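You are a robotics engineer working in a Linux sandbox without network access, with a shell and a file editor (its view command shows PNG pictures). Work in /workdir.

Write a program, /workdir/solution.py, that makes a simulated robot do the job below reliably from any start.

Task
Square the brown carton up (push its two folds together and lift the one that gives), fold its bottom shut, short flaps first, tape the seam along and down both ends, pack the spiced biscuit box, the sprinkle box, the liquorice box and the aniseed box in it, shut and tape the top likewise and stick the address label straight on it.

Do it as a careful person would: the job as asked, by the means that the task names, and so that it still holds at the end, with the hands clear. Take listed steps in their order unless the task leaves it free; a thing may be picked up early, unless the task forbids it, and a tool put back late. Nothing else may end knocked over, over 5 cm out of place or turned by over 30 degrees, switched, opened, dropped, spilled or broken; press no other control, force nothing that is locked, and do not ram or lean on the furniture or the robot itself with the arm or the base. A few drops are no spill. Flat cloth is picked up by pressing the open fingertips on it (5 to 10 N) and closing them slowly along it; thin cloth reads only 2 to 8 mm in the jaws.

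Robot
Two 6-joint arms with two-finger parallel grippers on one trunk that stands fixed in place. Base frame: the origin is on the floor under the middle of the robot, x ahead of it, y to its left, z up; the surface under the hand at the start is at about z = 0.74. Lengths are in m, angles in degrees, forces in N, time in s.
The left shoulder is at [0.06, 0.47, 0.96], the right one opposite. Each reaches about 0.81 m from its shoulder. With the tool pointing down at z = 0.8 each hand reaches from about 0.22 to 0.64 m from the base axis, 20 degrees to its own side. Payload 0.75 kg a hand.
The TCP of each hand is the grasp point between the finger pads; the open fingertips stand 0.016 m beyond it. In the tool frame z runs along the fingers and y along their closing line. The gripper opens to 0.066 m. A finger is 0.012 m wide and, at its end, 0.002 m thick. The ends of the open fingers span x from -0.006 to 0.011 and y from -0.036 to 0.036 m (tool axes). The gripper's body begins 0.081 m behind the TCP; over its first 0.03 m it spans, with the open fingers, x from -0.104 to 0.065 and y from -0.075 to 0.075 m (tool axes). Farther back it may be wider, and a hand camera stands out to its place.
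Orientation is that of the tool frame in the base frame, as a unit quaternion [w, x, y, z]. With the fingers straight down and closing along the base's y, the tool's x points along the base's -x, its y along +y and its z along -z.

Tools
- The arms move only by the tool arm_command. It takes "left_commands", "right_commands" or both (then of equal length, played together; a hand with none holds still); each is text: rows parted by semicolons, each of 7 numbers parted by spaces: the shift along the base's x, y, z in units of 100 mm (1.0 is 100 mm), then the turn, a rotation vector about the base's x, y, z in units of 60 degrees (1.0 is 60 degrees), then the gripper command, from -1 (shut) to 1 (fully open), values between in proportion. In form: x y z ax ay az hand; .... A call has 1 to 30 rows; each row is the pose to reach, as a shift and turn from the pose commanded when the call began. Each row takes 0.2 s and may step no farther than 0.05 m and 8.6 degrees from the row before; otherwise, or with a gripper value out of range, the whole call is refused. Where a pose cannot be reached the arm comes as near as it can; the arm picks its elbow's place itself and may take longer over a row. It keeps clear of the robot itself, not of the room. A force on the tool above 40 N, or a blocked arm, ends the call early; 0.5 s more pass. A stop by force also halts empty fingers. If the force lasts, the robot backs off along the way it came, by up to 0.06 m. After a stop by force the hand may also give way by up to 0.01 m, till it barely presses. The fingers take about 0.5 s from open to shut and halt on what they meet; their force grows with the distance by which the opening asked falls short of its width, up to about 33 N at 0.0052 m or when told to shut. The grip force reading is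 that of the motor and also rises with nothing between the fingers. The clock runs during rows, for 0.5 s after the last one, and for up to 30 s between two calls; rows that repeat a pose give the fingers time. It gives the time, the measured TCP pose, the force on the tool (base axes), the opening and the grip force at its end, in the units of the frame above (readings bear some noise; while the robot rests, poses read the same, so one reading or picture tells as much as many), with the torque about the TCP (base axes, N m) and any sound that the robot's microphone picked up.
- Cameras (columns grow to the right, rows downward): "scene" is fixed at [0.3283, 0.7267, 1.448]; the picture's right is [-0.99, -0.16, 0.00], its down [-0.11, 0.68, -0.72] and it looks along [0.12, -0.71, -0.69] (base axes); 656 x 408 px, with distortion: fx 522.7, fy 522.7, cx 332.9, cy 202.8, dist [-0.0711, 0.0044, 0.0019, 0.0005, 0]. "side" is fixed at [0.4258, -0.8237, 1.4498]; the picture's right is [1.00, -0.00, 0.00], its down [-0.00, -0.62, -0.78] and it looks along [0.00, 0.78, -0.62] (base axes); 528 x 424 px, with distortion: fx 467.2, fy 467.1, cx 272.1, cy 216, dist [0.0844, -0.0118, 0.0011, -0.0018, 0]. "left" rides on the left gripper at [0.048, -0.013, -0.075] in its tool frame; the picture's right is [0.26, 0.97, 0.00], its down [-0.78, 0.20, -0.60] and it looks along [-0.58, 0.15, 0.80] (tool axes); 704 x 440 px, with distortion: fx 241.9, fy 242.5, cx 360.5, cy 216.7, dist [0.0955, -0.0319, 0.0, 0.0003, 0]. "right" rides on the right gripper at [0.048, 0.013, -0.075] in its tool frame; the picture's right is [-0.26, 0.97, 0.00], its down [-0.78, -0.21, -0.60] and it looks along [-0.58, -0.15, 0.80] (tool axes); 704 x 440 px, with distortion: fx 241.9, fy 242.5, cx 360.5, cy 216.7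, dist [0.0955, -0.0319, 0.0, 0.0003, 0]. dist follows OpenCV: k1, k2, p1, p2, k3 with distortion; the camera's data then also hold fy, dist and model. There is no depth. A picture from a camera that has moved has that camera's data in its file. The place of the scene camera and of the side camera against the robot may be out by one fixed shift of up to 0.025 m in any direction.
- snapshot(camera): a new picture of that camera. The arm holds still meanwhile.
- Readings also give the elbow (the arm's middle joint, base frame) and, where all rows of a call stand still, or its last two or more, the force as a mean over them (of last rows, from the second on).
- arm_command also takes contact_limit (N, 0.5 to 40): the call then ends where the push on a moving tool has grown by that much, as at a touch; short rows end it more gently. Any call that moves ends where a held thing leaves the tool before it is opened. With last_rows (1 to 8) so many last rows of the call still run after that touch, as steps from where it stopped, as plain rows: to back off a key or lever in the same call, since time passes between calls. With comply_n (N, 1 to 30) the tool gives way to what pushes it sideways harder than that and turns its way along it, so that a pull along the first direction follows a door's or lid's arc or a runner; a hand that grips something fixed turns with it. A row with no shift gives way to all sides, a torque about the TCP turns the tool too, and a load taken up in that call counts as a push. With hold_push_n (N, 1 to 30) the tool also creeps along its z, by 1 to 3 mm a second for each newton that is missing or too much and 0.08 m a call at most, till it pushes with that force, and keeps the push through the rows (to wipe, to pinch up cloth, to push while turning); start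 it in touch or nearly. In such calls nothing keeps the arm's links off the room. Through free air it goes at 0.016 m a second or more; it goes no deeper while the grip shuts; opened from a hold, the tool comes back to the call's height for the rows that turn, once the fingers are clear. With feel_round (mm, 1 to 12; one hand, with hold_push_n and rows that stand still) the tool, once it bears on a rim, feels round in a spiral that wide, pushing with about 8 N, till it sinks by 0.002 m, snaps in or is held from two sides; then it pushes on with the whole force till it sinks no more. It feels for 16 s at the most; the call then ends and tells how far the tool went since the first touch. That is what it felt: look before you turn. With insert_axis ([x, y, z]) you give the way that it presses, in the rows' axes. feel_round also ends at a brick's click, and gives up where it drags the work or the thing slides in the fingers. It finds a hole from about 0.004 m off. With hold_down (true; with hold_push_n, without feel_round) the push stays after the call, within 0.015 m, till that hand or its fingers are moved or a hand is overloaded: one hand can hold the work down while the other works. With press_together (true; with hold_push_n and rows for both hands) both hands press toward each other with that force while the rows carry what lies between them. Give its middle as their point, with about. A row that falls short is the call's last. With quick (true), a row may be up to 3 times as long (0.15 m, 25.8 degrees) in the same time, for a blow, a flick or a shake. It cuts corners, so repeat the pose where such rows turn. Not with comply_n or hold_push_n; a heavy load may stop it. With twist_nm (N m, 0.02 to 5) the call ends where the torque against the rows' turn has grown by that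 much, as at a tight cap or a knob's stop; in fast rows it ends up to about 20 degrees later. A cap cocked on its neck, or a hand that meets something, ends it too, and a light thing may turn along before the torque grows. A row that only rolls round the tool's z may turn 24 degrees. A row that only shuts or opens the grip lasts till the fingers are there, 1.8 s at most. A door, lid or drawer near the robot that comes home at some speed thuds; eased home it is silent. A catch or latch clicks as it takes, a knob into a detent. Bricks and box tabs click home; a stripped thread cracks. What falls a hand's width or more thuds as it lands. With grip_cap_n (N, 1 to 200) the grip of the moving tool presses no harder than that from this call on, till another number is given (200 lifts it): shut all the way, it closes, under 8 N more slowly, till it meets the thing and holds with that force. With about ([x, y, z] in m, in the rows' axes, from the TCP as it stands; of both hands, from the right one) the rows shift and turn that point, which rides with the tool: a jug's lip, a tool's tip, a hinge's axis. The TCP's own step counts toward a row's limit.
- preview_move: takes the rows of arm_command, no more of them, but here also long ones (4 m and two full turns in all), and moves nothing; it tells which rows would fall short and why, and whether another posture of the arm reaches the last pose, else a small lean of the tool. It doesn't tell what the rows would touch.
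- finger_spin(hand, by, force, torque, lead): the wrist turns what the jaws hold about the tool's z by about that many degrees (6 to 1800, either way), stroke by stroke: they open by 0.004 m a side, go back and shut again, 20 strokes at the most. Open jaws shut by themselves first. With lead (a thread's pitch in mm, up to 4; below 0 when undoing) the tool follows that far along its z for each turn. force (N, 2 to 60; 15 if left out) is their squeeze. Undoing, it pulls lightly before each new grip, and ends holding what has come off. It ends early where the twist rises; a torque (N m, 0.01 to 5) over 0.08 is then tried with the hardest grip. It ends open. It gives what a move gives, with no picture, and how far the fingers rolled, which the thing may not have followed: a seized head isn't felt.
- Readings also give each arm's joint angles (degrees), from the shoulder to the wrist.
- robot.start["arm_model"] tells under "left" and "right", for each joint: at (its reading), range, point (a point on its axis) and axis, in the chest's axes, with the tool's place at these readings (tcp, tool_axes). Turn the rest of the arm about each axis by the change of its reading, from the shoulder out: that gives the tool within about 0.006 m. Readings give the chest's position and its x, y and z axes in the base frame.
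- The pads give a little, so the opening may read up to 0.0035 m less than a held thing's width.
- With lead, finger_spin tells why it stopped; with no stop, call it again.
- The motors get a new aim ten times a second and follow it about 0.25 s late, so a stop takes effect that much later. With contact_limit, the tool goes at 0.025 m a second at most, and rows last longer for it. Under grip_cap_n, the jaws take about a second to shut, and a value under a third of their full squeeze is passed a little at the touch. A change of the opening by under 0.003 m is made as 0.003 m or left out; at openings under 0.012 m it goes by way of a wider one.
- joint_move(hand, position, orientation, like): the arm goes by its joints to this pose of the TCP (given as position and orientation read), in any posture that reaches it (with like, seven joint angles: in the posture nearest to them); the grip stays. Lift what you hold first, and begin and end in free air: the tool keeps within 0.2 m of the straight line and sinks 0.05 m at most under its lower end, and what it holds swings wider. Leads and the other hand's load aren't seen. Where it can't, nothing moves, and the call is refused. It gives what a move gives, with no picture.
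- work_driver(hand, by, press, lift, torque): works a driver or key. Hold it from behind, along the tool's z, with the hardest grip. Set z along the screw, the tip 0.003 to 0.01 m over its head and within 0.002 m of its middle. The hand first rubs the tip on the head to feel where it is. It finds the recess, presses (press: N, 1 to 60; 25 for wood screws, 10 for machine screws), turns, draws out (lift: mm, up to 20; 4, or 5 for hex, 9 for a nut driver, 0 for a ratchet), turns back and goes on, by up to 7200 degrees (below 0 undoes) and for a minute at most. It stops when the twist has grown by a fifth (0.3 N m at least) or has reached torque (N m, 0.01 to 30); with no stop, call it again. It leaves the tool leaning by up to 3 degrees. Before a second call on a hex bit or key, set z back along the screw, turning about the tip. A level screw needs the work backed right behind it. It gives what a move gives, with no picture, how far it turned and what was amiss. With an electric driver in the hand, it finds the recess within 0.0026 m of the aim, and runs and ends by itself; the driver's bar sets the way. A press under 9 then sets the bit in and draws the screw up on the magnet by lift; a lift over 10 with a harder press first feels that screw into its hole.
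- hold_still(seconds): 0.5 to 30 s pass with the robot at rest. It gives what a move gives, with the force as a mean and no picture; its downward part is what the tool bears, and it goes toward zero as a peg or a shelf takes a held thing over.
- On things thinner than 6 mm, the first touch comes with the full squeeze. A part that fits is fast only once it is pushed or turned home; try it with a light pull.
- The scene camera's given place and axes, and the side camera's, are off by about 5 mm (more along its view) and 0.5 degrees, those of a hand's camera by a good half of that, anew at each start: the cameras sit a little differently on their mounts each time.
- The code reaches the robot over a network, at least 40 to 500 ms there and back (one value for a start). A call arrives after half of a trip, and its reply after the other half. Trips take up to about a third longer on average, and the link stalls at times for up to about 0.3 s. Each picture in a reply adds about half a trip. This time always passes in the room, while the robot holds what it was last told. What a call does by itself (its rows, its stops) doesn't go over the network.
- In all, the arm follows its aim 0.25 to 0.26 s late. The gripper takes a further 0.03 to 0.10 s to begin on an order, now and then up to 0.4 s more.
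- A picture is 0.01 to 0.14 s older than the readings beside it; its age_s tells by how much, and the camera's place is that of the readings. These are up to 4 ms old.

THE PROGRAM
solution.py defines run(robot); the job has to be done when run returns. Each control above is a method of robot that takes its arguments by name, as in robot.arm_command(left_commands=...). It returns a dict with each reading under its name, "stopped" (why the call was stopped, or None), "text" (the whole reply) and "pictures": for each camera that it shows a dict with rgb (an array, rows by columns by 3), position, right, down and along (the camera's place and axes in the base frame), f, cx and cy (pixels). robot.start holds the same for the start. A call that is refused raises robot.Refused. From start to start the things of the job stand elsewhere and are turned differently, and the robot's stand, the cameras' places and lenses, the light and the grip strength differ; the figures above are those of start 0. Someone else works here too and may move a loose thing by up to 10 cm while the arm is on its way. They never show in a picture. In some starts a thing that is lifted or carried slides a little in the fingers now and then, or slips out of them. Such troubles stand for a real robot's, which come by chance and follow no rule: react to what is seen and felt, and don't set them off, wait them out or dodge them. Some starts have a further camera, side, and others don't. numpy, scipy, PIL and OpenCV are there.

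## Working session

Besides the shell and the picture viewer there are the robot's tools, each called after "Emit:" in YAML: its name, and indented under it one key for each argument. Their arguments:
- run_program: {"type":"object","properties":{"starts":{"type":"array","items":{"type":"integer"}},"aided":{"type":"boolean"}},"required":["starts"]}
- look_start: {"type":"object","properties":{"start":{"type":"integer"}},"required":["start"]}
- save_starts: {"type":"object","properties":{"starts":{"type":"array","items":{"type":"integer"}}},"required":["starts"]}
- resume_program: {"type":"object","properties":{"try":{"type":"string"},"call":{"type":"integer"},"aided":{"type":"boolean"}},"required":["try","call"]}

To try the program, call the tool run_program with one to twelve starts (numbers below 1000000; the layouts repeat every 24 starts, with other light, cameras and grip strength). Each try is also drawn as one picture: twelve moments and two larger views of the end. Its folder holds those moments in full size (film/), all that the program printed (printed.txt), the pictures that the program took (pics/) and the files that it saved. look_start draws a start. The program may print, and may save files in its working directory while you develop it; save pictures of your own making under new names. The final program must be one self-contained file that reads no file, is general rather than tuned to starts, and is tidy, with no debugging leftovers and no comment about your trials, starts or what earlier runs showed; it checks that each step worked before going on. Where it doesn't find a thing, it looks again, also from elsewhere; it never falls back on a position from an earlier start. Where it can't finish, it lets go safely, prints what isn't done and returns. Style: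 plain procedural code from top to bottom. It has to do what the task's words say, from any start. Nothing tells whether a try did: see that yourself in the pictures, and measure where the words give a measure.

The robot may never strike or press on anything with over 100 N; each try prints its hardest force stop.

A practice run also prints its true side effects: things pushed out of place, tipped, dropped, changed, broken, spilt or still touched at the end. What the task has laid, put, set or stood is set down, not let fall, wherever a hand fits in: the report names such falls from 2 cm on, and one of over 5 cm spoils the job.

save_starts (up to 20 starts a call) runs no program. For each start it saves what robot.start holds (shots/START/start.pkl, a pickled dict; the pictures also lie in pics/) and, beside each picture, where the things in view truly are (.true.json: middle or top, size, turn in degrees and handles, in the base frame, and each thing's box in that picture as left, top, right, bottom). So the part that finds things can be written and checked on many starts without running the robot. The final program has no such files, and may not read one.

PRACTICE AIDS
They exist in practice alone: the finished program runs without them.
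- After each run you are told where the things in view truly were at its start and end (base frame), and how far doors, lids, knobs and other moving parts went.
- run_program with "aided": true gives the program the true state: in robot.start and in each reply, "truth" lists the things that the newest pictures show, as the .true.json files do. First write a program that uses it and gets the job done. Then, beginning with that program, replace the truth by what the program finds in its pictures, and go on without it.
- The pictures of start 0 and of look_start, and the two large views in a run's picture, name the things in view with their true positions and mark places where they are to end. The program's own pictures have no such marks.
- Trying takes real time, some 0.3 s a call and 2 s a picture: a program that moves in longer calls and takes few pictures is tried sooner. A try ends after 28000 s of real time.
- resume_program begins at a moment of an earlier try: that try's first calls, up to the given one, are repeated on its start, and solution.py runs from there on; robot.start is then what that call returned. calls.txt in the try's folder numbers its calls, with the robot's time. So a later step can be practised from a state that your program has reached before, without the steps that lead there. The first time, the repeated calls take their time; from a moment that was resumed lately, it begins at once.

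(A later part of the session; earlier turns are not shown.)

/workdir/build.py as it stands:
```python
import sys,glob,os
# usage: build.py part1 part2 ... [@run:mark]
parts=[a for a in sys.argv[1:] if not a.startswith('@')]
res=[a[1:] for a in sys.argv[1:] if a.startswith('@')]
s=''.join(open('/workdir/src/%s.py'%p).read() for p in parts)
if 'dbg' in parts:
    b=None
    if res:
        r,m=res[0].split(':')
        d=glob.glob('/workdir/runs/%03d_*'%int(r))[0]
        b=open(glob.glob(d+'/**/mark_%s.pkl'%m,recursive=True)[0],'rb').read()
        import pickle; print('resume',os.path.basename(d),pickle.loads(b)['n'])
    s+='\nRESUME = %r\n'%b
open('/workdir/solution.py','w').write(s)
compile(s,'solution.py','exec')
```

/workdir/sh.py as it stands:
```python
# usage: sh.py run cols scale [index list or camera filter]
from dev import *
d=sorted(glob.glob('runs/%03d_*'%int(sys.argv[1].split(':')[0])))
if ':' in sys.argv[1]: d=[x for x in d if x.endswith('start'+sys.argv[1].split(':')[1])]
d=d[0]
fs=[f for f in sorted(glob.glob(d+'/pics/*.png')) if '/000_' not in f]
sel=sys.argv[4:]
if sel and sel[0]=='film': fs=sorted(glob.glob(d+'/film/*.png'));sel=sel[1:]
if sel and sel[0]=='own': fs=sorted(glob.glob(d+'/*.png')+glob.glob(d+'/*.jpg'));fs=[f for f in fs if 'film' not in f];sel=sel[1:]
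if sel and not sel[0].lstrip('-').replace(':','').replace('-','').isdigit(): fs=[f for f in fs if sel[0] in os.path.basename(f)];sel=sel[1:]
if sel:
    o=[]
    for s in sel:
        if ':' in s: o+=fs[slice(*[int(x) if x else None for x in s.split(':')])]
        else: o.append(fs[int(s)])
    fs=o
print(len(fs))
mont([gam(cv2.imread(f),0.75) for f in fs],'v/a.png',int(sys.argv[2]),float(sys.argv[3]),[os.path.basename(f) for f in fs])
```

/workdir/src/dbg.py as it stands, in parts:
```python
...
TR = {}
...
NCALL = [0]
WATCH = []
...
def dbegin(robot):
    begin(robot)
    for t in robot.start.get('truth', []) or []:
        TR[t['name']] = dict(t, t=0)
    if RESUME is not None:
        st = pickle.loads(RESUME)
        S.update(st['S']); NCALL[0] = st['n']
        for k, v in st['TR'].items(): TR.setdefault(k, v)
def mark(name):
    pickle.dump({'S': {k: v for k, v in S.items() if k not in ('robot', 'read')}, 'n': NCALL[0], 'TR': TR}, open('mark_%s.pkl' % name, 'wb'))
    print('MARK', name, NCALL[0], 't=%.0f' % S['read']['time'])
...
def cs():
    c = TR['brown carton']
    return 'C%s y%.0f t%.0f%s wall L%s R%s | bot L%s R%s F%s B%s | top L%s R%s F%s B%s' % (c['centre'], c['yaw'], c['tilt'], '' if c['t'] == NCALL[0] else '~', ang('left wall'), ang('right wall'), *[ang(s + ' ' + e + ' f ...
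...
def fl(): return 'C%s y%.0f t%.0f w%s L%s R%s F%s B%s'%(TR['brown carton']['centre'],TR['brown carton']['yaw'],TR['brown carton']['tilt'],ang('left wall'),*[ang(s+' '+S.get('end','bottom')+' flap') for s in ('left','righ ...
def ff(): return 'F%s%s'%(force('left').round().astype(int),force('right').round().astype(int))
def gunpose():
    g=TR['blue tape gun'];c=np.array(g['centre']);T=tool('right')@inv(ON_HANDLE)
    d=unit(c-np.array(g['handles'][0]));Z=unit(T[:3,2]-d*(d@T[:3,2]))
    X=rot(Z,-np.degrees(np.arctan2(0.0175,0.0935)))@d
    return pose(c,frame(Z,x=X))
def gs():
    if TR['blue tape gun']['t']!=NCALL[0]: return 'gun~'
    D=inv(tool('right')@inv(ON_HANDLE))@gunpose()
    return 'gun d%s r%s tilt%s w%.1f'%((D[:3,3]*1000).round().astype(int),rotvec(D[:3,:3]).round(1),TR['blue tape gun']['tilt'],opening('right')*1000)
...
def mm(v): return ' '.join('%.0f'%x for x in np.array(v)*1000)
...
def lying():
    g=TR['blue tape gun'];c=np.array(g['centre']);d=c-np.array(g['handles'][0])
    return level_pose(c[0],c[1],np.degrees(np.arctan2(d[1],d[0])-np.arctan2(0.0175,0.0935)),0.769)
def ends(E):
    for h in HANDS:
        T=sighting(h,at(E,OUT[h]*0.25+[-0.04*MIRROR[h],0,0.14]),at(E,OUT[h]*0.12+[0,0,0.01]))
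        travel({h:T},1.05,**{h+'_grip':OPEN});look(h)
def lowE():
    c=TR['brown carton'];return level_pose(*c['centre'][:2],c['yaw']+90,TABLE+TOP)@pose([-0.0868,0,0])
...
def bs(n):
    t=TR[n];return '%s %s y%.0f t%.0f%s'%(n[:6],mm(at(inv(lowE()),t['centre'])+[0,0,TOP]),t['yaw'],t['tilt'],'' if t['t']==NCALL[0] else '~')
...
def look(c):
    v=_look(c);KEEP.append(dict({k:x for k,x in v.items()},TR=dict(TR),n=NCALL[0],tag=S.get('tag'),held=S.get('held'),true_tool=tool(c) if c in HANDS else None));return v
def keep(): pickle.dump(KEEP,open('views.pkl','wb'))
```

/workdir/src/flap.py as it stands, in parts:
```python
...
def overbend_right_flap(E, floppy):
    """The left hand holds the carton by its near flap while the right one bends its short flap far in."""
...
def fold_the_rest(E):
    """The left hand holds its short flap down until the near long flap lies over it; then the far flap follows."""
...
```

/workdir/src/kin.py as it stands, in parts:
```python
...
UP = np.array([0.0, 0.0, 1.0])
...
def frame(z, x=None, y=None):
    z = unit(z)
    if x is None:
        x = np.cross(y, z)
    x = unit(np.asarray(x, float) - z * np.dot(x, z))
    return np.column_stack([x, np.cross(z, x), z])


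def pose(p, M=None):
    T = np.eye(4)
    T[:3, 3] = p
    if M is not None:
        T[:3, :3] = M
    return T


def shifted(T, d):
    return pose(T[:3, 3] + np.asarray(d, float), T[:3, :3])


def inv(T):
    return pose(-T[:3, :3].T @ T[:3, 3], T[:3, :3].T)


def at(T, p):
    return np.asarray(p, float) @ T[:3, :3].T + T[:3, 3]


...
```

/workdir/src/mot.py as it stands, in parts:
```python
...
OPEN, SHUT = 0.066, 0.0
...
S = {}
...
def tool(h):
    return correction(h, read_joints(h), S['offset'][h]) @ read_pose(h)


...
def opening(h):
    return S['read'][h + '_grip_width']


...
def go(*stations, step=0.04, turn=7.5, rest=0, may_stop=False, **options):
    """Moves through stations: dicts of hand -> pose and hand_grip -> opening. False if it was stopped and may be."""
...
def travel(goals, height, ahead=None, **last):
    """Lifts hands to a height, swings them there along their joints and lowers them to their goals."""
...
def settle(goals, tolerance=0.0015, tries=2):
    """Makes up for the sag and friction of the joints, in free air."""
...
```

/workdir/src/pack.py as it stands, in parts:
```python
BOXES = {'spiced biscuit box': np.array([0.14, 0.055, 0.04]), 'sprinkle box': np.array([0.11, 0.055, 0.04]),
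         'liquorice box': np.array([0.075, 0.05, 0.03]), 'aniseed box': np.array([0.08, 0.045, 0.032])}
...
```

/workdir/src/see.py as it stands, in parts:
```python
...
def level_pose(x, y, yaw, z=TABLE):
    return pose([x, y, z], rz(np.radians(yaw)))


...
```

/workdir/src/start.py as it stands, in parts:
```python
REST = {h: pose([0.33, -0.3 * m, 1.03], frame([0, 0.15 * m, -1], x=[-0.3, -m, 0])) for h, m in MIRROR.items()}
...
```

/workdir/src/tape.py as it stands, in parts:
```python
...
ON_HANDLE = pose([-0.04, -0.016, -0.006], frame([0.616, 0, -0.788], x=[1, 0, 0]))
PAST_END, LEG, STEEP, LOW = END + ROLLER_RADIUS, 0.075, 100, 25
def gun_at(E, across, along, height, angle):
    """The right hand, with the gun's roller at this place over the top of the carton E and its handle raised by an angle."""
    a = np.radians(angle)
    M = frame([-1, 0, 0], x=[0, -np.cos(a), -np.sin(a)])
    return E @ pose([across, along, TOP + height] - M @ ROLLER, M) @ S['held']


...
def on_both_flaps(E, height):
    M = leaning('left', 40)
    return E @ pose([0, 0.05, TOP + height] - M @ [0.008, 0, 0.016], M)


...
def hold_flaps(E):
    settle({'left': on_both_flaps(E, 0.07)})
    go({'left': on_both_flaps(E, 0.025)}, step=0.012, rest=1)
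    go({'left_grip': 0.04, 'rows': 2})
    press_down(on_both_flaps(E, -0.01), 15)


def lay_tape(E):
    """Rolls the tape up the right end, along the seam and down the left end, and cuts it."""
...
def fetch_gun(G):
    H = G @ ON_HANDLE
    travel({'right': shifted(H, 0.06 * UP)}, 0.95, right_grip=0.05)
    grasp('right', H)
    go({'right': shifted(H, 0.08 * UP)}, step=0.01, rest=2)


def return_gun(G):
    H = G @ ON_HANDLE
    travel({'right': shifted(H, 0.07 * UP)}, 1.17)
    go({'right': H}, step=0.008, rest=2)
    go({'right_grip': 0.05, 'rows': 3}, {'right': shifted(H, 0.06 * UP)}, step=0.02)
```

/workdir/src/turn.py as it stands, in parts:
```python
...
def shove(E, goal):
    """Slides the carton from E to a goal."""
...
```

```bash
cd /workdir; cat > src/e3.py <<'EOF'
def run(robot):
    global dprint
    dbegin(robot);S['end']='top';WATCH.append('brown carton')
    dprint=lambda s:print(s,NCALL[0],fl(),ff(),'%.0f %.0f'%(opening('left')*1000,opening('right')*1000))
    for c in S['mount']: look(c)
    E=lowE()
    overbend_right_flap(E,False)
    E=lowE()
    fold_the_rest(E)
    travel(REST,1.05);mark('shut');print(*[bs(n) for n in BOXES],cs())
    for c in S['mount']: look(c)
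    keep()
EOF
python3 build.py kin cam mot see dbg start sq stand flap turn tape pack e3 @86:packed
```

```text
resume 086_start18 277
```

Emit:
resume_program:
  try: "086_start18"
  call: 277
  aided: true

```text
start 18: the program ran to its end; ended at 689 s after 31 calls; force stops 0; side effects: none; picture: runs/091_start18/film.png
truly, at the start (base frame, m): brown carton middle [0.45, 0.035, 0.742], turned -90.0 degrees; spiced biscuit box middle [0.371, 0.256, 0.76], turned 163.0 degrees; brown carton inside top [0.405, 0.035, 0.828], turned -90.0 degrees; sprinkle box middle [0.468, 0.392, 0.76], turned 17.0 degrees; liquorice box middle [0.609, 0.355, 0.755], turned 0.0 degrees; aniseed box middle [0.637, 0.107, 0.756], turned -41.0 degrees; address label middle [0.665, -0.32, 0.815], turned -90.0 degrees; brown carton front bottom flap middle [0.356, 0.035, 0.742], turned to 0.0 degrees (shut 90.0, open 0.0); brown carton back bottom flap middle [0.356, -0.135, 0.752], turned to 0.0 degrees (shut 90.0, open 0.0); brown carton left bottom flap middle [0.36, 0.07, 0.749], turned to 0.0 degrees (shut 90.0, open 0.0); brown carton right bottom flap middle [0.36, -0.17, 0.745], turned to -0.0 degrees (shut 90.0, open 0.0); brown carton back wall middle [0.45, -0.135, 0.752], turned to 178.0 degrees (shut 90.0, open 0.0); brown carton left wall middle [0.45, 0.07, 0.749], turned to 2.0 degrees (shut 90.0, open 0.0); brown carton right wall middle [0.45, -0.17, 0.745], turned to 2.0 degrees (shut 90.0, open 0.0); brown carton left top flap middle [0.54, 0.07, 0.749], turned to 0.0 degrees (shut 90.0, open 0.0); brown carton front top flap middle [0.544, 0.035, 0.742], turned to 0.0 degrees (shut 90.0, open 0.0)
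truly, at the end (base frame, m): brown carton middle [0.459, 0.033, 0.792], turned -88.0 degrees; spiced biscuit box middle [0.409, 0.072, 0.767], turned 92.0 degrees; liquorice box middle [0.412, 0.075, 0.802], turned 93.0 degrees; address label middle [0.665, -0.32, 0.815], turned -90.0 degrees; brown carton left top flap middle [0.369, 0.11, 0.841], turned to 87.4 degrees (shut 90.0, open 0.0); brown carton left wall middle [0.368, 0.153, 0.792], turned to 90.6 degrees (shut 90.0, open 0.0); brown carton back top flap middle [0.315, 0.03, 0.874], turned to 43.3 degrees (shut 90.0, open 0.0); brown carton right top flap middle [0.375, -0.048, 0.841], turned to 88.0 degrees (shut 90.0, open 0.0); brown carton right wall middle [0.375, -0.091, 0.792], turned to 90.6 degrees (shut 90.0, open 0.0); blue tape gun middle [0.459, -0.394, 0.769], turned -10.0 degrees; brown carton front top flap middle [0.424, 0.032, 0.869], turned to 52.9 degrees (shut 90.0, open 0.0); brown carton back wall middle [0.285, 0.029, 0.792], turned to 89.4 degrees (shut 90.0, open 0.0); brown carton right bottom flap middle [0.375, -0.048, 0.745], turned to 89.7 degrees (shut 90.0, open 0.0); label feeder middle [0.691, -0.32, 0.777], turned -90.0 degrees
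truly, parts that move: brown carton front bottom flap turns from 90 (shut) to 0 (open) degrees: 0 at the start, 0 to 90.1 on the way, 90 at the end; brown carton back bottom flap turns from 90 (shut) to 0 (open) degrees: 0 at the start, 0 to 90.1 on the way, 90 at the end; brown carton left bottom flap turns from 90 (shut) to 0 (open) degrees: 0 at the start, 0 to 89.8 on the way, 89.7 at the end; brown carton right bottom flap turns from 90 (shut) to 0 (open) degrees: -0 at the start, -0 to 89.9 on the way, 89.7 at the end; brown carton back wall turns from 90 (shut) to 0 (open) degrees: 178 at the start, 89.4 to 178 on the way, 89.4 at the end; brown carton left wall turns from 90 (shut) to 0 (open) degrees: 2 at the start, 2 to 90.6 on the way, 90.6 at the end; brown carton right wall turns from 90 (shut) to 0 (open) degrees: 2 at the start, 2 to 90.6 on the way, 90.6 at the end; brown carton left top flap turns from 90 (shut) to 0 (open) degrees: 0 at the start, -1.2 to 99.8 on the way, 87.4 at the end
R90 285 C[0.466, 0.03, 0.792] y-91 t90 w90~ L-1.2 R79 F1.0 B0.1 F[-2  3  2][-4 -9  3] 2 0
Rmax 286 C[0.465, 0.029, 0.792] y-91 t90 w90~ L-1.2 R154 F1.0 B0.1 F[-2  2  0][-4 -4  2] 2 0
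Rrest 288 C[0.465, 0.029, 0.792] y-91 t90 w90~ L-1.2 R83 F1.0 B0.1 F[ 4 -4  0][ 4  5 -1] 40 0
L 294 C[0.466, 0.029, 0.792] y-91 t90 w90 L98 R83 F1.0 B0.2 F[ 2 -1  4][-2 -4  1] 0 2
near 295 C[0.465, 0.028, 0.792] y-91 t90 w91 L100 R86 F1.0 B47 F[ 1 -1  5][-5 -3  3] 0 3
far 298 C[0.46, 0.033, 0.792] y-88 t90 w91 L90 R90 F89 B48 F[3 1 7][-4 -2  2] 0 2
both 302 C[0.459, 0.033, 0.792] y-88 t90 w91 L90 R90 F90 B87 F[3 1 7][-1  2  6] 0 0
rest 303 C[0.459, 0.033, 0.792] y-88 t90 w91 L87 R88 F53 B43 F[-5  4 -1][ 4  4 -2] 0 0
MARK shut 304 t=688
spiced 38 41 27 y92 t0 sprink -47 44 27 y92 t0 liquor 41 44 62 y93 t0 anisee -43 45 63 y91 t0 C[0.459, 0.033, 0.792] y-88 t90 wall L91 R91 | bot L90 R90~ F90~ B90~ | top L87 R88 F53 B43
```

```bash
cd /workdir; cat > src/e3.py <<'EOF'
def looks(tag):
    S['tag']=tag
    for c in S['mount']: look(c)
def run(robot):
    global dprint,trueE
    dbegin(robot);S['end']='top';WATCH.append('brown carton')
    dprint=lambda s:print(s,NCALL[0],fl(),ff())
    trueE=lambda z=None:lowE()
    E=lowE();shove(E,level_pose(0.385,-0.10,46,E[2,3]));travel(REST,1.05);looks('shoved');mark('shoved')
    G=lying();fetch_gun(G)
    E=S['E']=lowE()
    travel({'left':on_both_flaps(E,0.07),'right':gun_at(E,0,-PAST_END-0.03,0.02,95)},1.04,left_grip=SHUT)
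    S['held']=inv(gunpose())@tool('right');print(gs())
    hold_flaps(E);dprint('held');mark('gun')
    try: lay_tape(E)
    except RuntimeError as e: print(e)
    travel({'left':shifted(REST['left'],[0.1,0.05,0])},1.03)
    return_gun(G);travel(REST,1.05);looks('taped');mark('taped');print(cs());ends(lowE())
    keep()
EOF
python3 build.py kin cam mot see dbg start sq stand flap turn tape pack e3 @91:shut
```

```text
resume 091_start18 304
```

Emit:
resume_program:
  try: "091_start18"
  call: 304
  aided: true

```text
start 18: the program crashed; ended at 720 s after 15 calls; force stops 0; side effects: none; picture: runs/092_start18/film.png
truly, at the start (base frame, m): brown carton middle [0.45, 0.035, 0.742], turned -90.0 degrees; spiced biscuit box middle [0.371, 0.256, 0.76], turned 163.0 degrees; brown carton inside top [0.405, 0.035, 0.828], turned -90.0 degrees; sprinkle box middle [0.468, 0.392, 0.76], turned 17.0 degrees; liquorice box middle [0.609, 0.355, 0.755], turned 0.0 degrees; aniseed box middle [0.637, 0.107, 0.756], turned -41.0 degrees; address label middle [0.665, -0.32, 0.815], turned -90.0 degrees; brown carton front bottom flap middle [0.356, 0.035, 0.742], turned to 0.0 degrees (shut 90.0, open 0.0); brown carton back bottom flap middle [0.356, -0.135, 0.752], turned to 0.0 degrees (shut 90.0, open 0.0); brown carton left bottom flap middle [0.36, 0.07, 0.749], turned to 0.0 degrees (shut 90.0, open 0.0); brown carton right bottom flap middle [0.36, -0.17, 0.745], turned to -0.0 degrees (shut 90.0, open 0.0); brown carton back wall middle [0.45, -0.135, 0.752], turned to 178.0 degrees (shut 90.0, open 0.0); brown carton left wall middle [0.45, 0.07, 0.749], turned to 2.0 degrees (shut 90.0, open 0.0); brown carton right wall middle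 [0.45, -0.17, 0.745], turned to 2.0 degrees (shut 90.0, open 0.0); brown carton left top flap middle [0.54, 0.07, 0.749], turned to 0.0 degrees (shut 90.0, open 0.0); brown carton front top flap middle [0.544, 0.035, 0.742], turned to 0.0 degrees (shut 90.0, open 0.0)
truly, at the end (base frame, m): brown carton middle [0.448, -0.037, 0.792], turned -45.0 degrees; spiced biscuit box middle [0.384, -0.042, 0.767], turned 135.0 degrees; liquorice box middle [0.385, -0.038, 0.802], turned 136.0 degrees; address label middle [0.665, -0.32, 0.815], turned -90.0 degrees; blue tape gun middle [0.434, -0.413, 0.769], turned -12.0 degrees; brown carton right wall middle [0.471, -0.184, 0.792], turned to 90.6 degrees (shut 90.0, open 0.0); brown carton right top flap middle [0.441, -0.153, 0.841], turned to 88.0 degrees (shut 90.0, open 0.0); brown carton back wall middle [0.323, -0.158, 0.792], turned to 89.4 degrees (shut 90.0, open 0.0); brown carton back top flap middle [0.344, -0.137, 0.875], turned to 43.0 degrees (shut 90.0, open 0.0); label feeder middle [0.691, -0.32, 0.777], turned -90.0 degrees; brown carton front top flap middle [0.423, -0.062, 0.869], turned to 52.9 degrees (shut 90.0, open 0.0); brown carton left top flap middle [0.33, -0.042, 0.841], turned to 87.4 degrees (shut 90.0, open 0.0); brown carton left wall middle [0.3, -0.011, 0.792], turned to 90.6 degrees (shut 90.0, open 0.0)
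truly, parts that move: brown carton front bottom flap turns from 90 (shut) to 0 (open) degrees: 0 at the start, 0 to 90.1 on the way, 90 at the end; brown carton back bottom flap turns from 90 (shut) to 0 (open) degrees: 0 at the start, 0 to 90.1 on the way, 90 at the end; brown carton left bottom flap turns from 90 (shut) to 0 (open) degrees: 0 at the start, 0 to 89.8 on the way, 89.7 at the end; brown carton right bottom flap turns from 90 (shut) to 0 (open) degrees: -0 at the start, -0 to 89.9 on the way, 89.7 at the end; brown carton back wall turns from 90 (shut) to 0 (open) degrees: 178 at the start, 89.4 to 178 on the way, 89.4 at the end; brown carton left wall turns from 90 (shut) to 0 (open) degrees: 2 at the start, 2 to 90.6 on the way, 90.6 at the end; brown carton right wall turns from 90 (shut) to 0 (open) degrees: 2 at the start, 2 to 90.6 on the way, 90.6 at the end; brown carton left top flap turns from 90 (shut) to 0 (open) degrees: 0 at the start, -1.2 to 99.8 on the way, 87.4 at the end
caged 306 C[0.459, 0.033, 0.792] y-88 t90 w91 L87 R88 F53~ B43 F[ 8 -4 -2][-4 -6  2]
  MOVED 306 307 brown carton [0.459, 0.033, 0.792] [0.449, -0.038, 0.792] -88.0 -45.0
shoved 307 C[0.449, -0.038, 0.792] y-45 t90 w91 L87 R88 F53~ B43 F[ 3 -2 -2][-5 -2  1]
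MARK shoved 313 t=703
  STOP 319 stopped in row 11 (right hand): the held thing left the tool; the commanded pose is now the measured one
Traceback (most recent call last):
  File "solution.py", line 1226, in run
    G=lying();fetch_gun(G)
              ~~~~~~~~~^^^
  File "solution.py", line 1071, in fetch_gun
    go({'right': shifted(H, 0.08 * UP)}, step=0.01, rest=2)
    ~~^^^^^^^^^^^^^^^^^^^^^^^^^^^^^^^^^^^^^^^^^^^^^^^^^^^^^
  File "solution.py", line 301, in go
    raise RuntimeError('a move was cut short: %s' % (S['read']['stopped'] or 'out of reach'))
RuntimeError: a move was cut short: stopped in row 11 (right hand): the held thing left the tool; the commanded pose is now the measured one
```

```bash
cd /workdir; grep -E '^(31[2-9]) ' runs/092_start18/calls.txt | tr '\n' '|'; cat > src/e3.py <<'EOF'
def run(robot):
    dbegin(robot);S['end']='top';WATCH.append('blue tape gun')
    G=lying();H = G @ ON_HANDLE;print(TR['blue tape gun'])
    def p(n): print(n,S['read']['time'],mm(at(inv(lying()),tool('right')[:3,3])),TR['blue tape gun']['centre'],TR['blue tape gun']['tilt'],gs(),S['read']['right_finger_force'],ff())
    travel({'right': shifted(H, 0.06 * UP)}, 0.95, right_grip=0.05);p('over')
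    go({'right_grip': 0.05, 'rows': 2}, {'right': H}, step=0.015, rest=1);p('at')
    settle({'right': H});p('settled')
    go({'right_grip': SHUT, 'rows': 4});p('shut');look('right')
    for k in range(4):
        go({'right': shifted(H, 0.02*(k+1) * UP)}, step=0.01,may_stop=True);p('up')
    look('side')
EOF
python3 build.py kin cam mot see dbg start sq stand flap turn tape pack e3 @92:shoved
```

```text
312 704.3 s snapshot|313 704.7 s snapshot|314 710.4 s arm_command|315 712.6 s arm_command|316 713.8 s arm_command|317 715.0 s arm_command|318 716.8 s arm_command|319 720.0 s arm_command|resume 092_start18 313
```

Emit:
resume_program:
  try: "092_start18"
  call: 313
  aided: true

```text
start 18: the program ran to its end; ended at 722 s after 10 calls; force stops 0; side effects: parcel gun is still touched; picture: runs/093_start18/film.png
truly, at the start (base frame, m): brown carton middle [0.45, 0.035, 0.742], turned -90.0 degrees; spiced biscuit box middle [0.371, 0.256, 0.76], turned 163.0 degrees; brown carton inside top [0.405, 0.035, 0.828], turned -90.0 degrees; sprinkle box middle [0.468, 0.392, 0.76], turned 17.0 degrees; liquorice box middle [0.609, 0.355, 0.755], turned 0.0 degrees; aniseed box middle [0.637, 0.107, 0.756], turned -41.0 degrees; address label middle [0.665, -0.32, 0.815], turned -90.0 degrees; brown carton front bottom flap middle [0.356, 0.035, 0.742], turned to 0.0 degrees (shut 90.0, open 0.0); brown carton back bottom flap middle [0.356, -0.135, 0.752], turned to 0.0 degrees (shut 90.0, open 0.0); brown carton left bottom flap middle [0.36, 0.07, 0.749], turned to 0.0 degrees (shut 90.0, open 0.0); brown carton right bottom flap middle [0.36, -0.17, 0.745], turned to -0.0 degrees (shut 90.0, open 0.0); brown carton back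 wall middle [0.45, -0.135, 0.752], turned to 178.0 degrees (shut 90.0, open 0.0); brown carton left wall middle [0.45, 0.07, 0.749], turned to 2.0 degrees (shut 90.0, open 0.0); brown carton right wall middle [0.45, -0.17, 0.745], turned to 2.0 degrees (shut 90.0, open 0.0); brown carton left top flap middle [0.54, 0.07, 0.749], turned to 0.0 degrees (shut 90.0, open 0.0); brown carton front top flap middle [0.544, 0.035, 0.742], turned to 0.0 degrees (shut 90.0, open 0.0)
truly, at the end (base frame, m): brown carton middle [0.448, -0.037, 0.792], turned -45.0 degrees; spiced biscuit box middle [0.384, -0.042, 0.767], turned 135.0 degrees; liquorice box middle [0.385, -0.038, 0.802], turned 136.0 degrees; aniseed box middle [0.325, -0.097, 0.803], turned 134.0 degrees; address label middle [0.665, -0.32, 0.815], turned -90.0 degrees; blue tape gun middle [0.46, -0.394, 0.834], turned -10.0 degrees; brown carton right wall middle [0.471, -0.184, 0.792], turned to 90.6 degrees (shut 90.0, open 0.0); brown carton right top flap middle [0.441, -0.153, 0.841], turned to 88.0 degrees (shut 90.0, open 0.0); brown carton back wall middle [0.323, -0.158, 0.792], turned to 89.4 degrees (shut 90.0, open 0.0); brown carton right bottom flap middle [0.441, -0.153, 0.745], turned to 89.7 degrees (shut 90.0, open 0.0); brown carton back top flap middle [0.344, -0.137, 0.875], turned to 43.0 degrees (shut 90.0, open 0.0); label feeder middle [0.691, -0.32, 0.777], turned -90.0 degrees; brown carton front top flap middle [0.423, -0.062, 0.869], turned to 52.9 degrees (shut 90.0, open 0.0); brown carton left top flap middle [0.33, -0.042, 0.841], turned to 87.4 degrees (shut 90.0, open 0.0); brown carton left wall middle [0.3, -0.011, 0.792], turned to 90.6 degrees (shut 90.0, open 0.0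)
truly, parts that move: brown carton front bottom flap turns from 90 (shut) to 0 (open) degrees: 0 at the start, 0 to 0 on the way, 0 at the end; brown carton back bottom flap turns from 90 (shut) to 0 (open) degrees: 0 at the start, 0 to 0 on the way, 0 at the end; brown carton left bottom flap turns from 90 (shut) to 0 (open) degrees: 0 at the start, 0 to 0 on the way, 0 at the end; brown carton right bottom flap turns from 90 (shut) to 0 (open) degrees: -0 at the start, -0 to 89.7 on the way, 89.7 at the end; brown carton back wall turns from 90 (shut) to 0 (open) degrees: 178 at the start, 89.4 to 178 on the way, 89.4 at the end; brown carton left wall turns from 90 (shut) to 0 (open) degrees: 2 at the start, 2 to 90.6 on the way, 90.6 at the end; brown carton right wall turns from 90 (shut) to 0 (open) degrees: 2 at the start, 2 to 90.6 on the way, 90.6 at the end; brown carton left top flap turns from 90 (shut) to 0 (open) degrees: 0 at the start, 0 to 87.4 on the way, 87.4 at the end
{'name': 'blue tape gun', 'centre': [0.459, -0.394, 0.769], 'size': [0.307, 0.125, 0.058], 'yaw': -10.0, 'tilt': 0, 'foot_top_z': [0.74, 0.798], 'handles': [[0.364, -0.394, 0.769]], 't': 0}
over 710.4 -38 -17 57 [0.459, -0.394, 0.769] 0 gun d[ -2   1 -63] r[-0.   0.1  0.3] tilt0 w50.0 0.1 F[0 0 2][1 1 2]
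at 712.6 -40 -16 -4 [0.459, -0.394, 0.769] 0 gun d[ 0  0 -2] r[-0.  0.  0.] tilt0 w50.0 0.0 F[ 1 -1  0][-2 -1  3]
settled 713.8 -40 -17 -6 [0.459, -0.394, 0.769] 0 gun d[0 1 0] r[-0.   0.   0.4] tilt0 w50.0 0.1 F[ 0 -1  2][-3 -2  3]
shut 715.6 -39 -18 -6 [0.46, -0.392, 0.769] 0 gun d[-1  2  0] r[-0.1  0.4  0. ] tilt0 w22.0 32.8 F[ 0 -2  2][-4 -2  3]
up 717.4 -40 -18 8 [0.456, -0.391, 0.78] 5 gun d[ 0  3 -3] r[-0.8  4.   0.3] tilt5 w22.0 33.1 F[1 0 1][ 3  2 -9]
  MOVED 319 320 blue tape gun [0.456, -0.391, 0.78] [0.458, -0.391, 0.796] -10.0 -10.0
up 718.5 -42 -19 29 [0.458, -0.391, 0.796] 11 gun d[ 2  3 -7] r[-1.9 10.   0.1] tilt11 w22.0 33.2 F[ 0 -1  1][ 4  3 -8]
  MOVED 320 321 blue tape gun [0.458, -0.391, 0.796] [0.457, -0.392, 0.815] -10.0 -10.0
up 719.8 -42 -19 49 [0.457, -0.392, 0.815] 14 gun d[ 2  3 -8] r[-2.3 12.1  0.1] tilt14 w22.0 32.7 F[ 0 -1  0][ 1  0 -8]
  MOVED 321 322 blue tape gun [0.457, -0.392, 0.815] [0.46, -0.394, 0.834] -10.0 -10.0
up 721.0 -42 -18 68 [0.46, -0.394, 0.834] 14 gun d[ 2  2 -8] r[-2.2 12.1 -0.2] tilt14 w22.0 33.1 F[ 0 -1  2][-1  1 -7]
```

```bash
cd /workdir; cat > src/e3.py <<'EOF'
def looks(tag):
    S['tag']=tag
    for c in S['mount']: look(c)
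def run(robot):
    global dprint,trueE
    dbegin(robot);S['end']='top';WATCH.append('brown carton')
    dprint=lambda s:print(s,NCALL[0],fl(),ff())
    trueE=lambda z=None:lowE()
    G0=lying()
    for k in range(3):
        try: fetch_gun(lying());break
        except RuntimeError as e: print(e);go({'right_grip':0.05},rest=4)
    E=S['E']=lowE();S['held']=pose([-0.04,-0.016,-0.006], frame([0.77,0,-0.64],x=[1,0,0]));S['tag']='gun';look('right')
    travel({'left':on_both_flaps(E,0.07),'right':gun_at(E,0,-PAST_END-0.03,0.02,95)},1.04,left_grip=SHUT);looks('ready')
    S['held']=inv(gunpose())@tool('right');print(gs())
    hold_flaps(E);dprint('held');mark('gun')
    try: lay_tape(E)
    except RuntimeError as e: print(e)
    travel({'left':shifted(REST['left'],[0.1,0.05,0])},1.03)
    return_gun(G0);travel(REST,1.05);looks('taped');mark('taped');print(cs());ends(lowE())
    keep()
EOF
python3 build.py kin cam mot see dbg start sq stand flap turn tape pack e3 @92:shoved
```

```text
resume 092_start18 313
```

Emit:
resume_program:
  try: "092_start18"
  call: 313
  aided: true

```text
start 18: the program ran to its end; ended at 852 s after 80 calls; force stops 0; side effects: none; picture: runs/094_start18/film.png
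truly, at the start (base frame, m): brown carton middle [0.45, 0.035, 0.742], turned -90.0 degrees; spiced biscuit box middle [0.371, 0.256, 0.76], turned 163.0 degrees; brown carton inside top [0.405, 0.035, 0.828], turned -90.0 degrees; sprinkle box middle [0.468, 0.392, 0.76], turned 17.0 degrees; liquorice box middle [0.609, 0.355, 0.755], turned 0.0 degrees; aniseed box middle [0.637, 0.107, 0.756], turned -41.0 degrees; address label middle [0.665, -0.32, 0.815], turned -90.0 degrees; brown carton front bottom flap middle [0.356, 0.035, 0.742], turned to 0.0 degrees (shut 90.0, open 0.0); brown carton back bottom flap middle [0.356, -0.135, 0.752], turned to 0.0 degrees (shut 90.0, open 0.0); brown carton left bottom flap middle [0.36, 0.07, 0.749], turned to 0.0 degrees (shut 90.0, open 0.0); brown carton right bottom flap middle [0.36, -0.17, 0.745], turned to -0.0 degrees (shut 90.0, open 0.0); brown carton back wall middle [0.45, -0.135, 0.752], turned to 178.0 degrees (shut 90.0, open 0.0); brown carton left wall middle [0.45, 0.07, 0.749], turned to 2.0 degrees (shut 90.0, open 0.0); brown carton right wall middle [0.45, -0.17, 0.745], turned to 2.0 degrees (shut 90.0, open 0.0); brown carton left top flap middle [0.54, 0.07, 0.749], turned to 0.0 degrees (shut 90.0, open 0.0); brown carton front top flap middle [0.544, 0.035, 0.742], turned to 0.0 degrees (shut 90.0, open 0.0)
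truly, at the end (base frame, m): brown carton middle [0.495, -0.061, 0.792], turned -68.0 degrees; spiced biscuit box middle [0.436, -0.039, 0.767], turned 112.0 degrees; brown carton inside top [0.414, -0.093, 0.748], turned -68.0 degrees; sprinkle box middle [0.356, -0.068, 0.767], turned 111.0 degrees; liquorice box middle [0.438, -0.036, 0.802], turned 113.0 degrees; aniseed box middle [0.359, -0.066, 0.803], turned 110.0 degrees; address label middle [0.665, -0.32, 0.815], turned -90.0 degrees; brown carton left top flap middle [0.384, -0.019, 0.841], turned to 86.9 degrees (shut 90.0, open 0.0); brown carton right wall middle [0.458, -0.206, 0.792], turned to 90.6 degrees (shut 90.0, open 0.0); brown carton left wall middle [0.369, 0.021, 0.792], turned to 90.6 degrees (shut 90.0, open 0.0); brown carton right top flap middle [0.443, -0.165, 0.841], turned to 87.9 degrees (shut 90.0, open 0.0); brown carton front top flap middle [0.463, -0.074, 0.87], turned to 51.8 degrees (shut 90.0, open 0.0); blue tape gun middle [0.471, -0.396, 0.769], turned -10.0 degrees; brown carton back top flap middle [0.329, -0.124, 0.886], turned to -5.3 degrees (shut 90.0, open 0.0); brown carton back wall middle [0.332, -0.123, 0.792], turned to 89.4 degrees (shut 90.0, open 0.0); brown carton front bottom flap middle [0.454, -0.077, 0.742], turned to 90.0 degrees (shut 90.0, open 0.0)
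truly, parts that move: brown carton front bottom flap turns from 90 (shut) to 0 (open) degrees: 0 at the start, 0 to 90 on the way, 90 at the end; brown carton back bottom flap turns from 90 (shut) to 0 (open) degrees: 0 at the start, 0 to 0 on the way, 0 at the end; brown carton left bottom flap turns from 90 (shut) to 0 (open) degrees: 0 at the start, 0 to 0 on the way, 0 at the end; brown carton right bottom flap turns from 90 (shut) to 0 (open) degrees: -0 at the start, -0 to 89.7 on the way, 89.7 at the end; brown carton back wall turns from 90 (shut) to 0 (open) degrees: 178 at the start, 89.4 to 178 on the way, 89.4 at the end; brown carton left wall turns from 90 (shut) to 0 (open) degrees: 2 at the start, 2 to 90.6 on the way, 90.6 at the end; brown carton right wall turns from 90 (shut) to 0 (open) degrees: 2 at the start, 2 to 90.6 on the way, 90.6 at the end; brown carton left top flap turns from 90 (shut) to 0 (open) degrees: 0 at the start, 0 to 91.2 on the way, 86.9 at the end
gun d[ 4  0 -8] r[-2.3 12.6 -0.2] tilt90 w22.0
  MOVED 333 334 brown carton [0.448, -0.037, 0.792] [0.462, -0.017, 0.792] -45.0 -46.0
held 339 C[0.464, -0.019, 0.792] y-45 t90 w91 L88 R88 F59 B10 F[-4  7 33][-2 -1 -4]
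MARK gun 339 t=746
3 -149 -77 | -3 -147 -79 | -28 -149 -80 | 24 1 |F-4 M0.01 
5 -149 -76 | -1 -148 -80 | -25 -150 -80 | 24 1 |F-5 M-0.01 
6 -129 -76 | -2 -132 -86 | -25 -135 -86 | 24 1 |F-6 M-0.06 
7 -124 -76 | -0 -133 -86 | -26 -135 -86 | 24 1 |F-6 M-0.22 
7 -119 -76 | -0 -132 -86 | -24 -135 -86 | 24 1 |F-6 M-0.34 
7 -114 -76 | -0 -131 -86 | -27 -135 -86 | 24 1 |F-4 M-0.53 
7 -109 -76 | -0 -130 -85 | -26 -135 -85 | 24 1 |F-6 M-0.62 
7 -104 -76 | 0 -128 -85 | -24 -136 -87 | 24 1 |F-6 M-0.71 
7 -104 3 | -2 -125 -11 | -27 -134 -13 | 24 1 |F-8 M-0.74 
8 -105 10 | -1 -125 -3 | -28 -136 -7 | 24 1 |F-7 M-0.68 
9 -106 17 | 2 -117 7 | -23 -126 5 | 24 1 |F-5 M-0.19 
8 -107 24 | 0 -110 12 | -25 -115 10 | 24 1 |F-8 M0.02 
7 -108 31 | 1 -110 19 | -23 -114 18 | 24 1 |F-8 M-0.02 
7 -100 31 | 2 -100 22 | -24 -105 21 | 24 1 |F-2 M0.04 
5 -100 23 | 2 -99 15 | -24 -105 14 | 24 1 |F-3 M0.11 
4 -98 19 | -1 -98 9 | -27 -103 8 | 24 1 |F-3 M0.06 
5 -96 15 | 4 -97 9 | -23 -100 8 | 24 1 |F-1 M0.14 
3 -94 11 | 1 -94 7 | -25 -98 5 | 24 1 |F-0 M0.15 
2 -92 7 | 1 -90 4 | -25 -96 2 | 24 1 |F-0 M0.25 
2 -90 3 | -0 -87 1 | -24 -91 -1 | 24 1 |F-1 M0.33 
2 -43 3 | -2 -44 -6 | -29 -46 -7 | 24 1 |F-4 M0.13 
  MOVED 361 362 brown carton [0.464, -0.019, 0.792] [0.489, -0.013, 0.792] -45.0 -55.0
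2 21 3 | 0 16 -5 | -49 5 -6 | 47 3 |F-4 M0.06 
  MOVED 363 364 brown carton [0.489, -0.013, 0.792] [0.489, -0.026, 0.792] -55.0 -70.0
2 84 3 | -3 62 -8 | -62 19 -9 | 45 15 |F-6 M-0.62 
4 84 7 | 4 77 7 | -60 33 10 | 45 15 |F-2 M0.00 
2 84 11 | 2 77 8 | -63 35 13 | 45 15 |F-3 M0.24 
1 86 7 | 2 78 7 | -63 35 13 | 45 15 |F0 M-0.17 
-0 88 3 | 2 79 4 | -64 36 10 | 45 15 |F-0 M-0.21 
-2 90 -1 | 2 81 2 | -65 37 8 | 45 15 |F0 M-0.29 
-3 92 -5 | 2 81 1 | -64 38 8 | 45 15 |F1 M-0.37 
  MOVED 370 371 brown carton [0.489, -0.026, 0.792] [0.501, -0.063, 0.792] -70.0 -71.0
  STOP 379 stopped in row 2 (left hand): the arm was blocked (hand on something outside); the commanded pose is now the measured one
a move was cut short: stopped in row 2 (left hand): the arm was blocked (hand on something outside); the commanded pose is now the measured one
MARK taped 389 t=842
C[0.495, -0.061, 0.792] y-68 t90 wall L91 R91 | bot L90~ R90~ F90~ B90~ | top L87 R88 F52 B-5.3
```

```bash
cd /workdir; sed -i 's/,1.04,left_grip=SHUT)/,1.04,left_grip=OPEN)/' src/e3.py; python3 build.py kin cam mot see dbg start sq stand flap turn tape pack e3 @92:shoved
```

```text
resume 092_start18 313
```

Emit:
resume_program:
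  try: "092_start18"
  call: 313
  aided: true

```text
start 18: the program ran to its end; ended at 875 s after 92 calls; force stops 0; side effects: none; picture: runs/095_start18/film.png
truly, at the start (base frame, m): brown carton middle [0.45, 0.035, 0.742], turned -90.0 degrees; spiced biscuit box middle [0.371, 0.256, 0.76], turned 163.0 degrees; brown carton inside top [0.405, 0.035, 0.828], turned -90.0 degrees; sprinkle box middle [0.468, 0.392, 0.76], turned 17.0 degrees; liquorice box middle [0.609, 0.355, 0.755], turned 0.0 degrees; aniseed box middle [0.637, 0.107, 0.756], turned -41.0 degrees; address label middle [0.665, -0.32, 0.815], turned -90.0 degrees; brown carton front bottom flap middle [0.356, 0.035, 0.742], turned to 0.0 degrees (shut 90.0, open 0.0); brown carton back bottom flap middle [0.356, -0.135, 0.752], turned to 0.0 degrees (shut 90.0, open 0.0); brown carton left bottom flap middle [0.36, 0.07, 0.749], turned to 0.0 degrees (shut 90.0, open 0.0); brown carton right bottom flap middle [0.36, -0.17, 0.745], turned to -0.0 degrees (shut 90.0, open 0.0); brown carton back wall middle [0.45, -0.135, 0.752], turned to 178.0 degrees (shut 90.0, open 0.0); brown carton left wall middle [0.45, 0.07, 0.749], turned to 2.0 degrees (shut 90.0, open 0.0); brown carton right wall middle [0.45, -0.17, 0.745], turned to 2.0 degrees (shut 90.0, open 0.0); brown carton left top flap middle [0.54, 0.07, 0.749], turned to 0.0 degrees (shut 90.0, open 0.0); brown carton front top flap middle [0.544, 0.035, 0.742], turned to 0.0 degrees (shut 90.0, open 0.0)
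truly, at the end (base frame, m): brown carton middle [0.448, -0.037, 0.792], turned -45.0 degrees; address label middle [0.665, -0.32, 0.815], turned -90.0 degrees; brown carton left wall middle [0.3, -0.011, 0.792], turned to 90.6 degrees (shut 90.0, open 0.0); brown carton left top flap middle [0.33, -0.042, 0.839], turned to 90.0 degrees (shut 90.0, open 0.0); brown carton right wall middle [0.471, -0.184, 0.792], turned to 90.6 degrees (shut 90.0, open 0.0); brown carton right top flap middle [0.441, -0.153, 0.839], turned to 90.0 degrees (shut 90.0, open 0.0); brown carton front top flap middle [0.417, -0.068, 0.843], turned to 90.3 degrees (shut 90.0, open 0.0); brown carton back top flap middle [0.354, -0.128, 0.843], turned to 90.2 degrees (shut 90.0, open 0.0); blue tape gun middle [0.464, -0.393, 0.769], turned -11.0 degrees; brown carton back wall middle [0.323, -0.158, 0.792], turned to 89.4 degrees (shut 90.0, open 0.0); label feeder middle [0.691, -0.32, 0.777], turned -90.0 degrees; leaflet middle [0.849, 0.03, 0.873], turned -90.0 degrees
truly, parts that move: brown carton front bottom flap turns from 90 (shut) to 0 (open) degrees: 0 at the start, 0 to 0 on the way, 0 at the end; brown carton back bottom flap turns from 90 (shut) to 0 (open) degrees: 0 at the start, 0 to 0 on the way, 0 at the end; brown carton left bottom flap turns from 90 (shut) to 0 (open) degrees: 0 at the start, 0 to 0 on the way, 0 at the end; brown carton right bottom flap turns from 90 (shut) to 0 (open) degrees: -0 at the start, -0 to 89.7 on the way, 89.7 at the end; brown carton back wall turns from 90 (shut) to 0 (open) degrees: 178 at the start, 89.4 to 178 on the way, 89.4 at the end; brown carton left wall turns from 90 (shut) to 0 (open) degrees: 2 at the start, 2 to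 90.6 on the way, 90.6 at the end; brown carton right wall turns from 90 (shut) to 0 (open) degrees: 2 at the start, 2 to 90.6 on the way, 90.6 at the end; brown carton left top flap turns from 90 (shut) to 0 (open) degrees: 0 at the start, 0 to 90 on the way, 90 at the end
2 11.9  0.1] tilt89 w22.0
held 338 C[0.448, -0.037, 0.792] y-45 t90 w91 L90 R90 F90 B90 F[-2  6 17][-3 -1 -4]
MARK gun 338 t=745
2 -148 -77 | -6 -146 -82 | -7 -146 -82 | -0 0 |F-5 M0.06 
5 -150 -74 | -1 -149 -77 | -0 -149 -77 | -0 0 |F-5 M0.00 
6 -130 -74 | -1 -136 -83 | -3 -135 -83 | -0 0 |F-5 M-0.19 
6 -125 -74 | -1 -136 -82 | -2 -136 -82 | -0 0 |F-5 M-0.25 
7 -120 -74 | -0 -135 -82 | -0 -135 -83 | -0 0 |F-6 M-0.40 
7 -115 -74 | -0 -133 -82 | -0 -136 -83 | -0 0 |F-5 M-0.54 
7 -110 -74 | 0 -133 -82 | -1 -134 -82 | -0 0 |F-4 M-0.67 rip
7 -110 2 | -2 -130 -10 | -2 -135 -12 | -0 0 |F-8 M-0.72 rip, snap, rip, rip
8 -111 9 | 1 -129 -2 | 1 -134 -4 | -0 0 |F-6 M-0.64 
8 -112 16 | 2 -122 7 | 1 -127 4 | -0 0 |F-6 M-0.24 
7 -113 23 | -0 -118 11 | -2 -121 9 | -0 0 |F-7 M0.01 
7 -114 30 | 0 -116 18 | -2 -118 17 | -0 0 |F-6 M0.03 
6 -106 30 | 1 -106 20 | 0 -108 19 | -0 0 |F-3 M0.01 
6 -106 22 | 2 -106 14 | 1 -108 12 | -0 0 |F-2 M0.04 
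5 -104 18 | 2 -104 11 | 1 -105 10 | -0 0 |F-2 M0.11 rip
4 -102 14 | 3 -102 11 | 3 -103 11 | -0 0 |F0 M0.18 
2 -100 10 | 2 -101 11 | 2 -102 10 | -0 0 |F2 M0.27 
1 -98 6 | 3 -100 10 | 2 -98 10 | -0 0 |F3 M0.33 rip
-1 -38 6 | 0 -40 10 | -1 -39 10 | -0 0 |F2 M0.32 rip, rip
-1 22 6 | 2 21 10 | -1 23 10 | -0 0 |F1 M0.33 rip, rip
-2 81 6 | -2 80 10 | -2 81 9 | -0 0 |F1 M0.33 rip, rip
-1 81 10 | -2 81 10 | -8 82 11 | -0 0 |F-2 M0.16 
0 81 14 | -3 81 10 | -9 82 11 | -0 0 |F-2 M0.29 rip
2 83 10 | -1 82 9 | -8 83 11 | -0 0 |F-1 M0.07 
3 85 6 | -0 82 9 | -9 83 11 | -0 0 |F0 M-0.26 
3 87 2 | 1 83 8 | -6 82 12 | -0 0 |F2 M-0.56 rip
2 113 2 | 2 108 7 | -6 108 12 | -0 0 |F1 M-0.52 rip
1 117 2 | -0 113 7 | -9 113 11 | -0 0 |F-0 M-0.49 
1 121 2 | -1 115 7 | -9 115 12 | -0 0 |F2 M-0.55 
1 125 2 | -4 128 1 | -12 127 6 | -0 0 |F-1 M-0.04 
3 129 -4 | -1 135 -8 | -10 136 -5 | -0 0 |F-4 M0.36 
4 119 -4 | -1 133 -20 | -10 135 -19 | -0 0 |F-5 M0.58 rip
4 114 -4 | -1 132 -20 | -7 135 -21 | -0 0 |F-6 M0.64 
5 109 -4 | -1 131 -19 | -10 135 -22 | -0 0 |F-6 M0.71 
5 109 -32 | -1 131 -41 | -6 135 -45 | -0 0 |F-2 M0.75 rip
6 109 -65 | -1 129 -73 | -6 135 -79 | -0 0 |F-1 M0.68 snap, rip
7 113 -43 | -0 128 -60 | -5 135 -65 | -0 0 |F-6 M0.63 
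7 113 -42 | 0 128 -59 | -5 136 -63 | -0 0 |F-6 M0.56 
7 113 -41 | -0 127 -56 | -5 136 -60 | -0 0 |F-6 M0.49 snap
7 113 -40 | -1 129 -54 | -3 139 -57 | -0 0 |F-6 M0.51 
7 153 -35 | 3 153 -40 | 1 164 -44 | -0 0 |F-5 M0.23 
MARK taped 401 t=864
C[0.448, -0.037, 0.792] y-45 t90 wall L91 R91 | bot L90~ R90~ F90~ B90~ | top L90 R90 F90 B90
```

```bash
cd /workdir; cat leg.py | head -30; python3 sh.py 95 3 0.75 -6:
```

```text
# leg.py run cx cy yaw z : rectified end walls from the last two hand pictures
PARTS='kin cam mot see'.split()
import sys,glob,json,pickle
exec(''.join(open('/workdir/src/%s.py'%p).read() for p in PARTS))
from dev import loadview,gam
d=glob.glob('runs/%03d_*'%int(sys.argv[1]))[0]
E=level_pose(*map(float,sys.argv[2:6]))
fs=sorted(glob.glob(d+'/pics/*.png'))[-2:]
out=[]
for f in fs:
    j=json.load(open(f[:-4]+'.json'));j['rgb']=cv2.imread(f);v=make_view(j)
    s=1 if 'left' in f else -1
    X,Z=np.meshgrid(np.arange(-0.12,0.12,0.0005),np.arange(0.09,-0.09,-0.0005))
    im=sample(v['rgb'],project(v,at(E,np.stack([X,np.full(X.shape,s*0.1235),Z],-1))))
    for k in range(0,360,20): cv2.line(im,(0,k),(12,k),(255,255,255))
    out.append(im)
cv2.imwrite('v/a.png',gam(np.hstack(out),0.7))
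6
```

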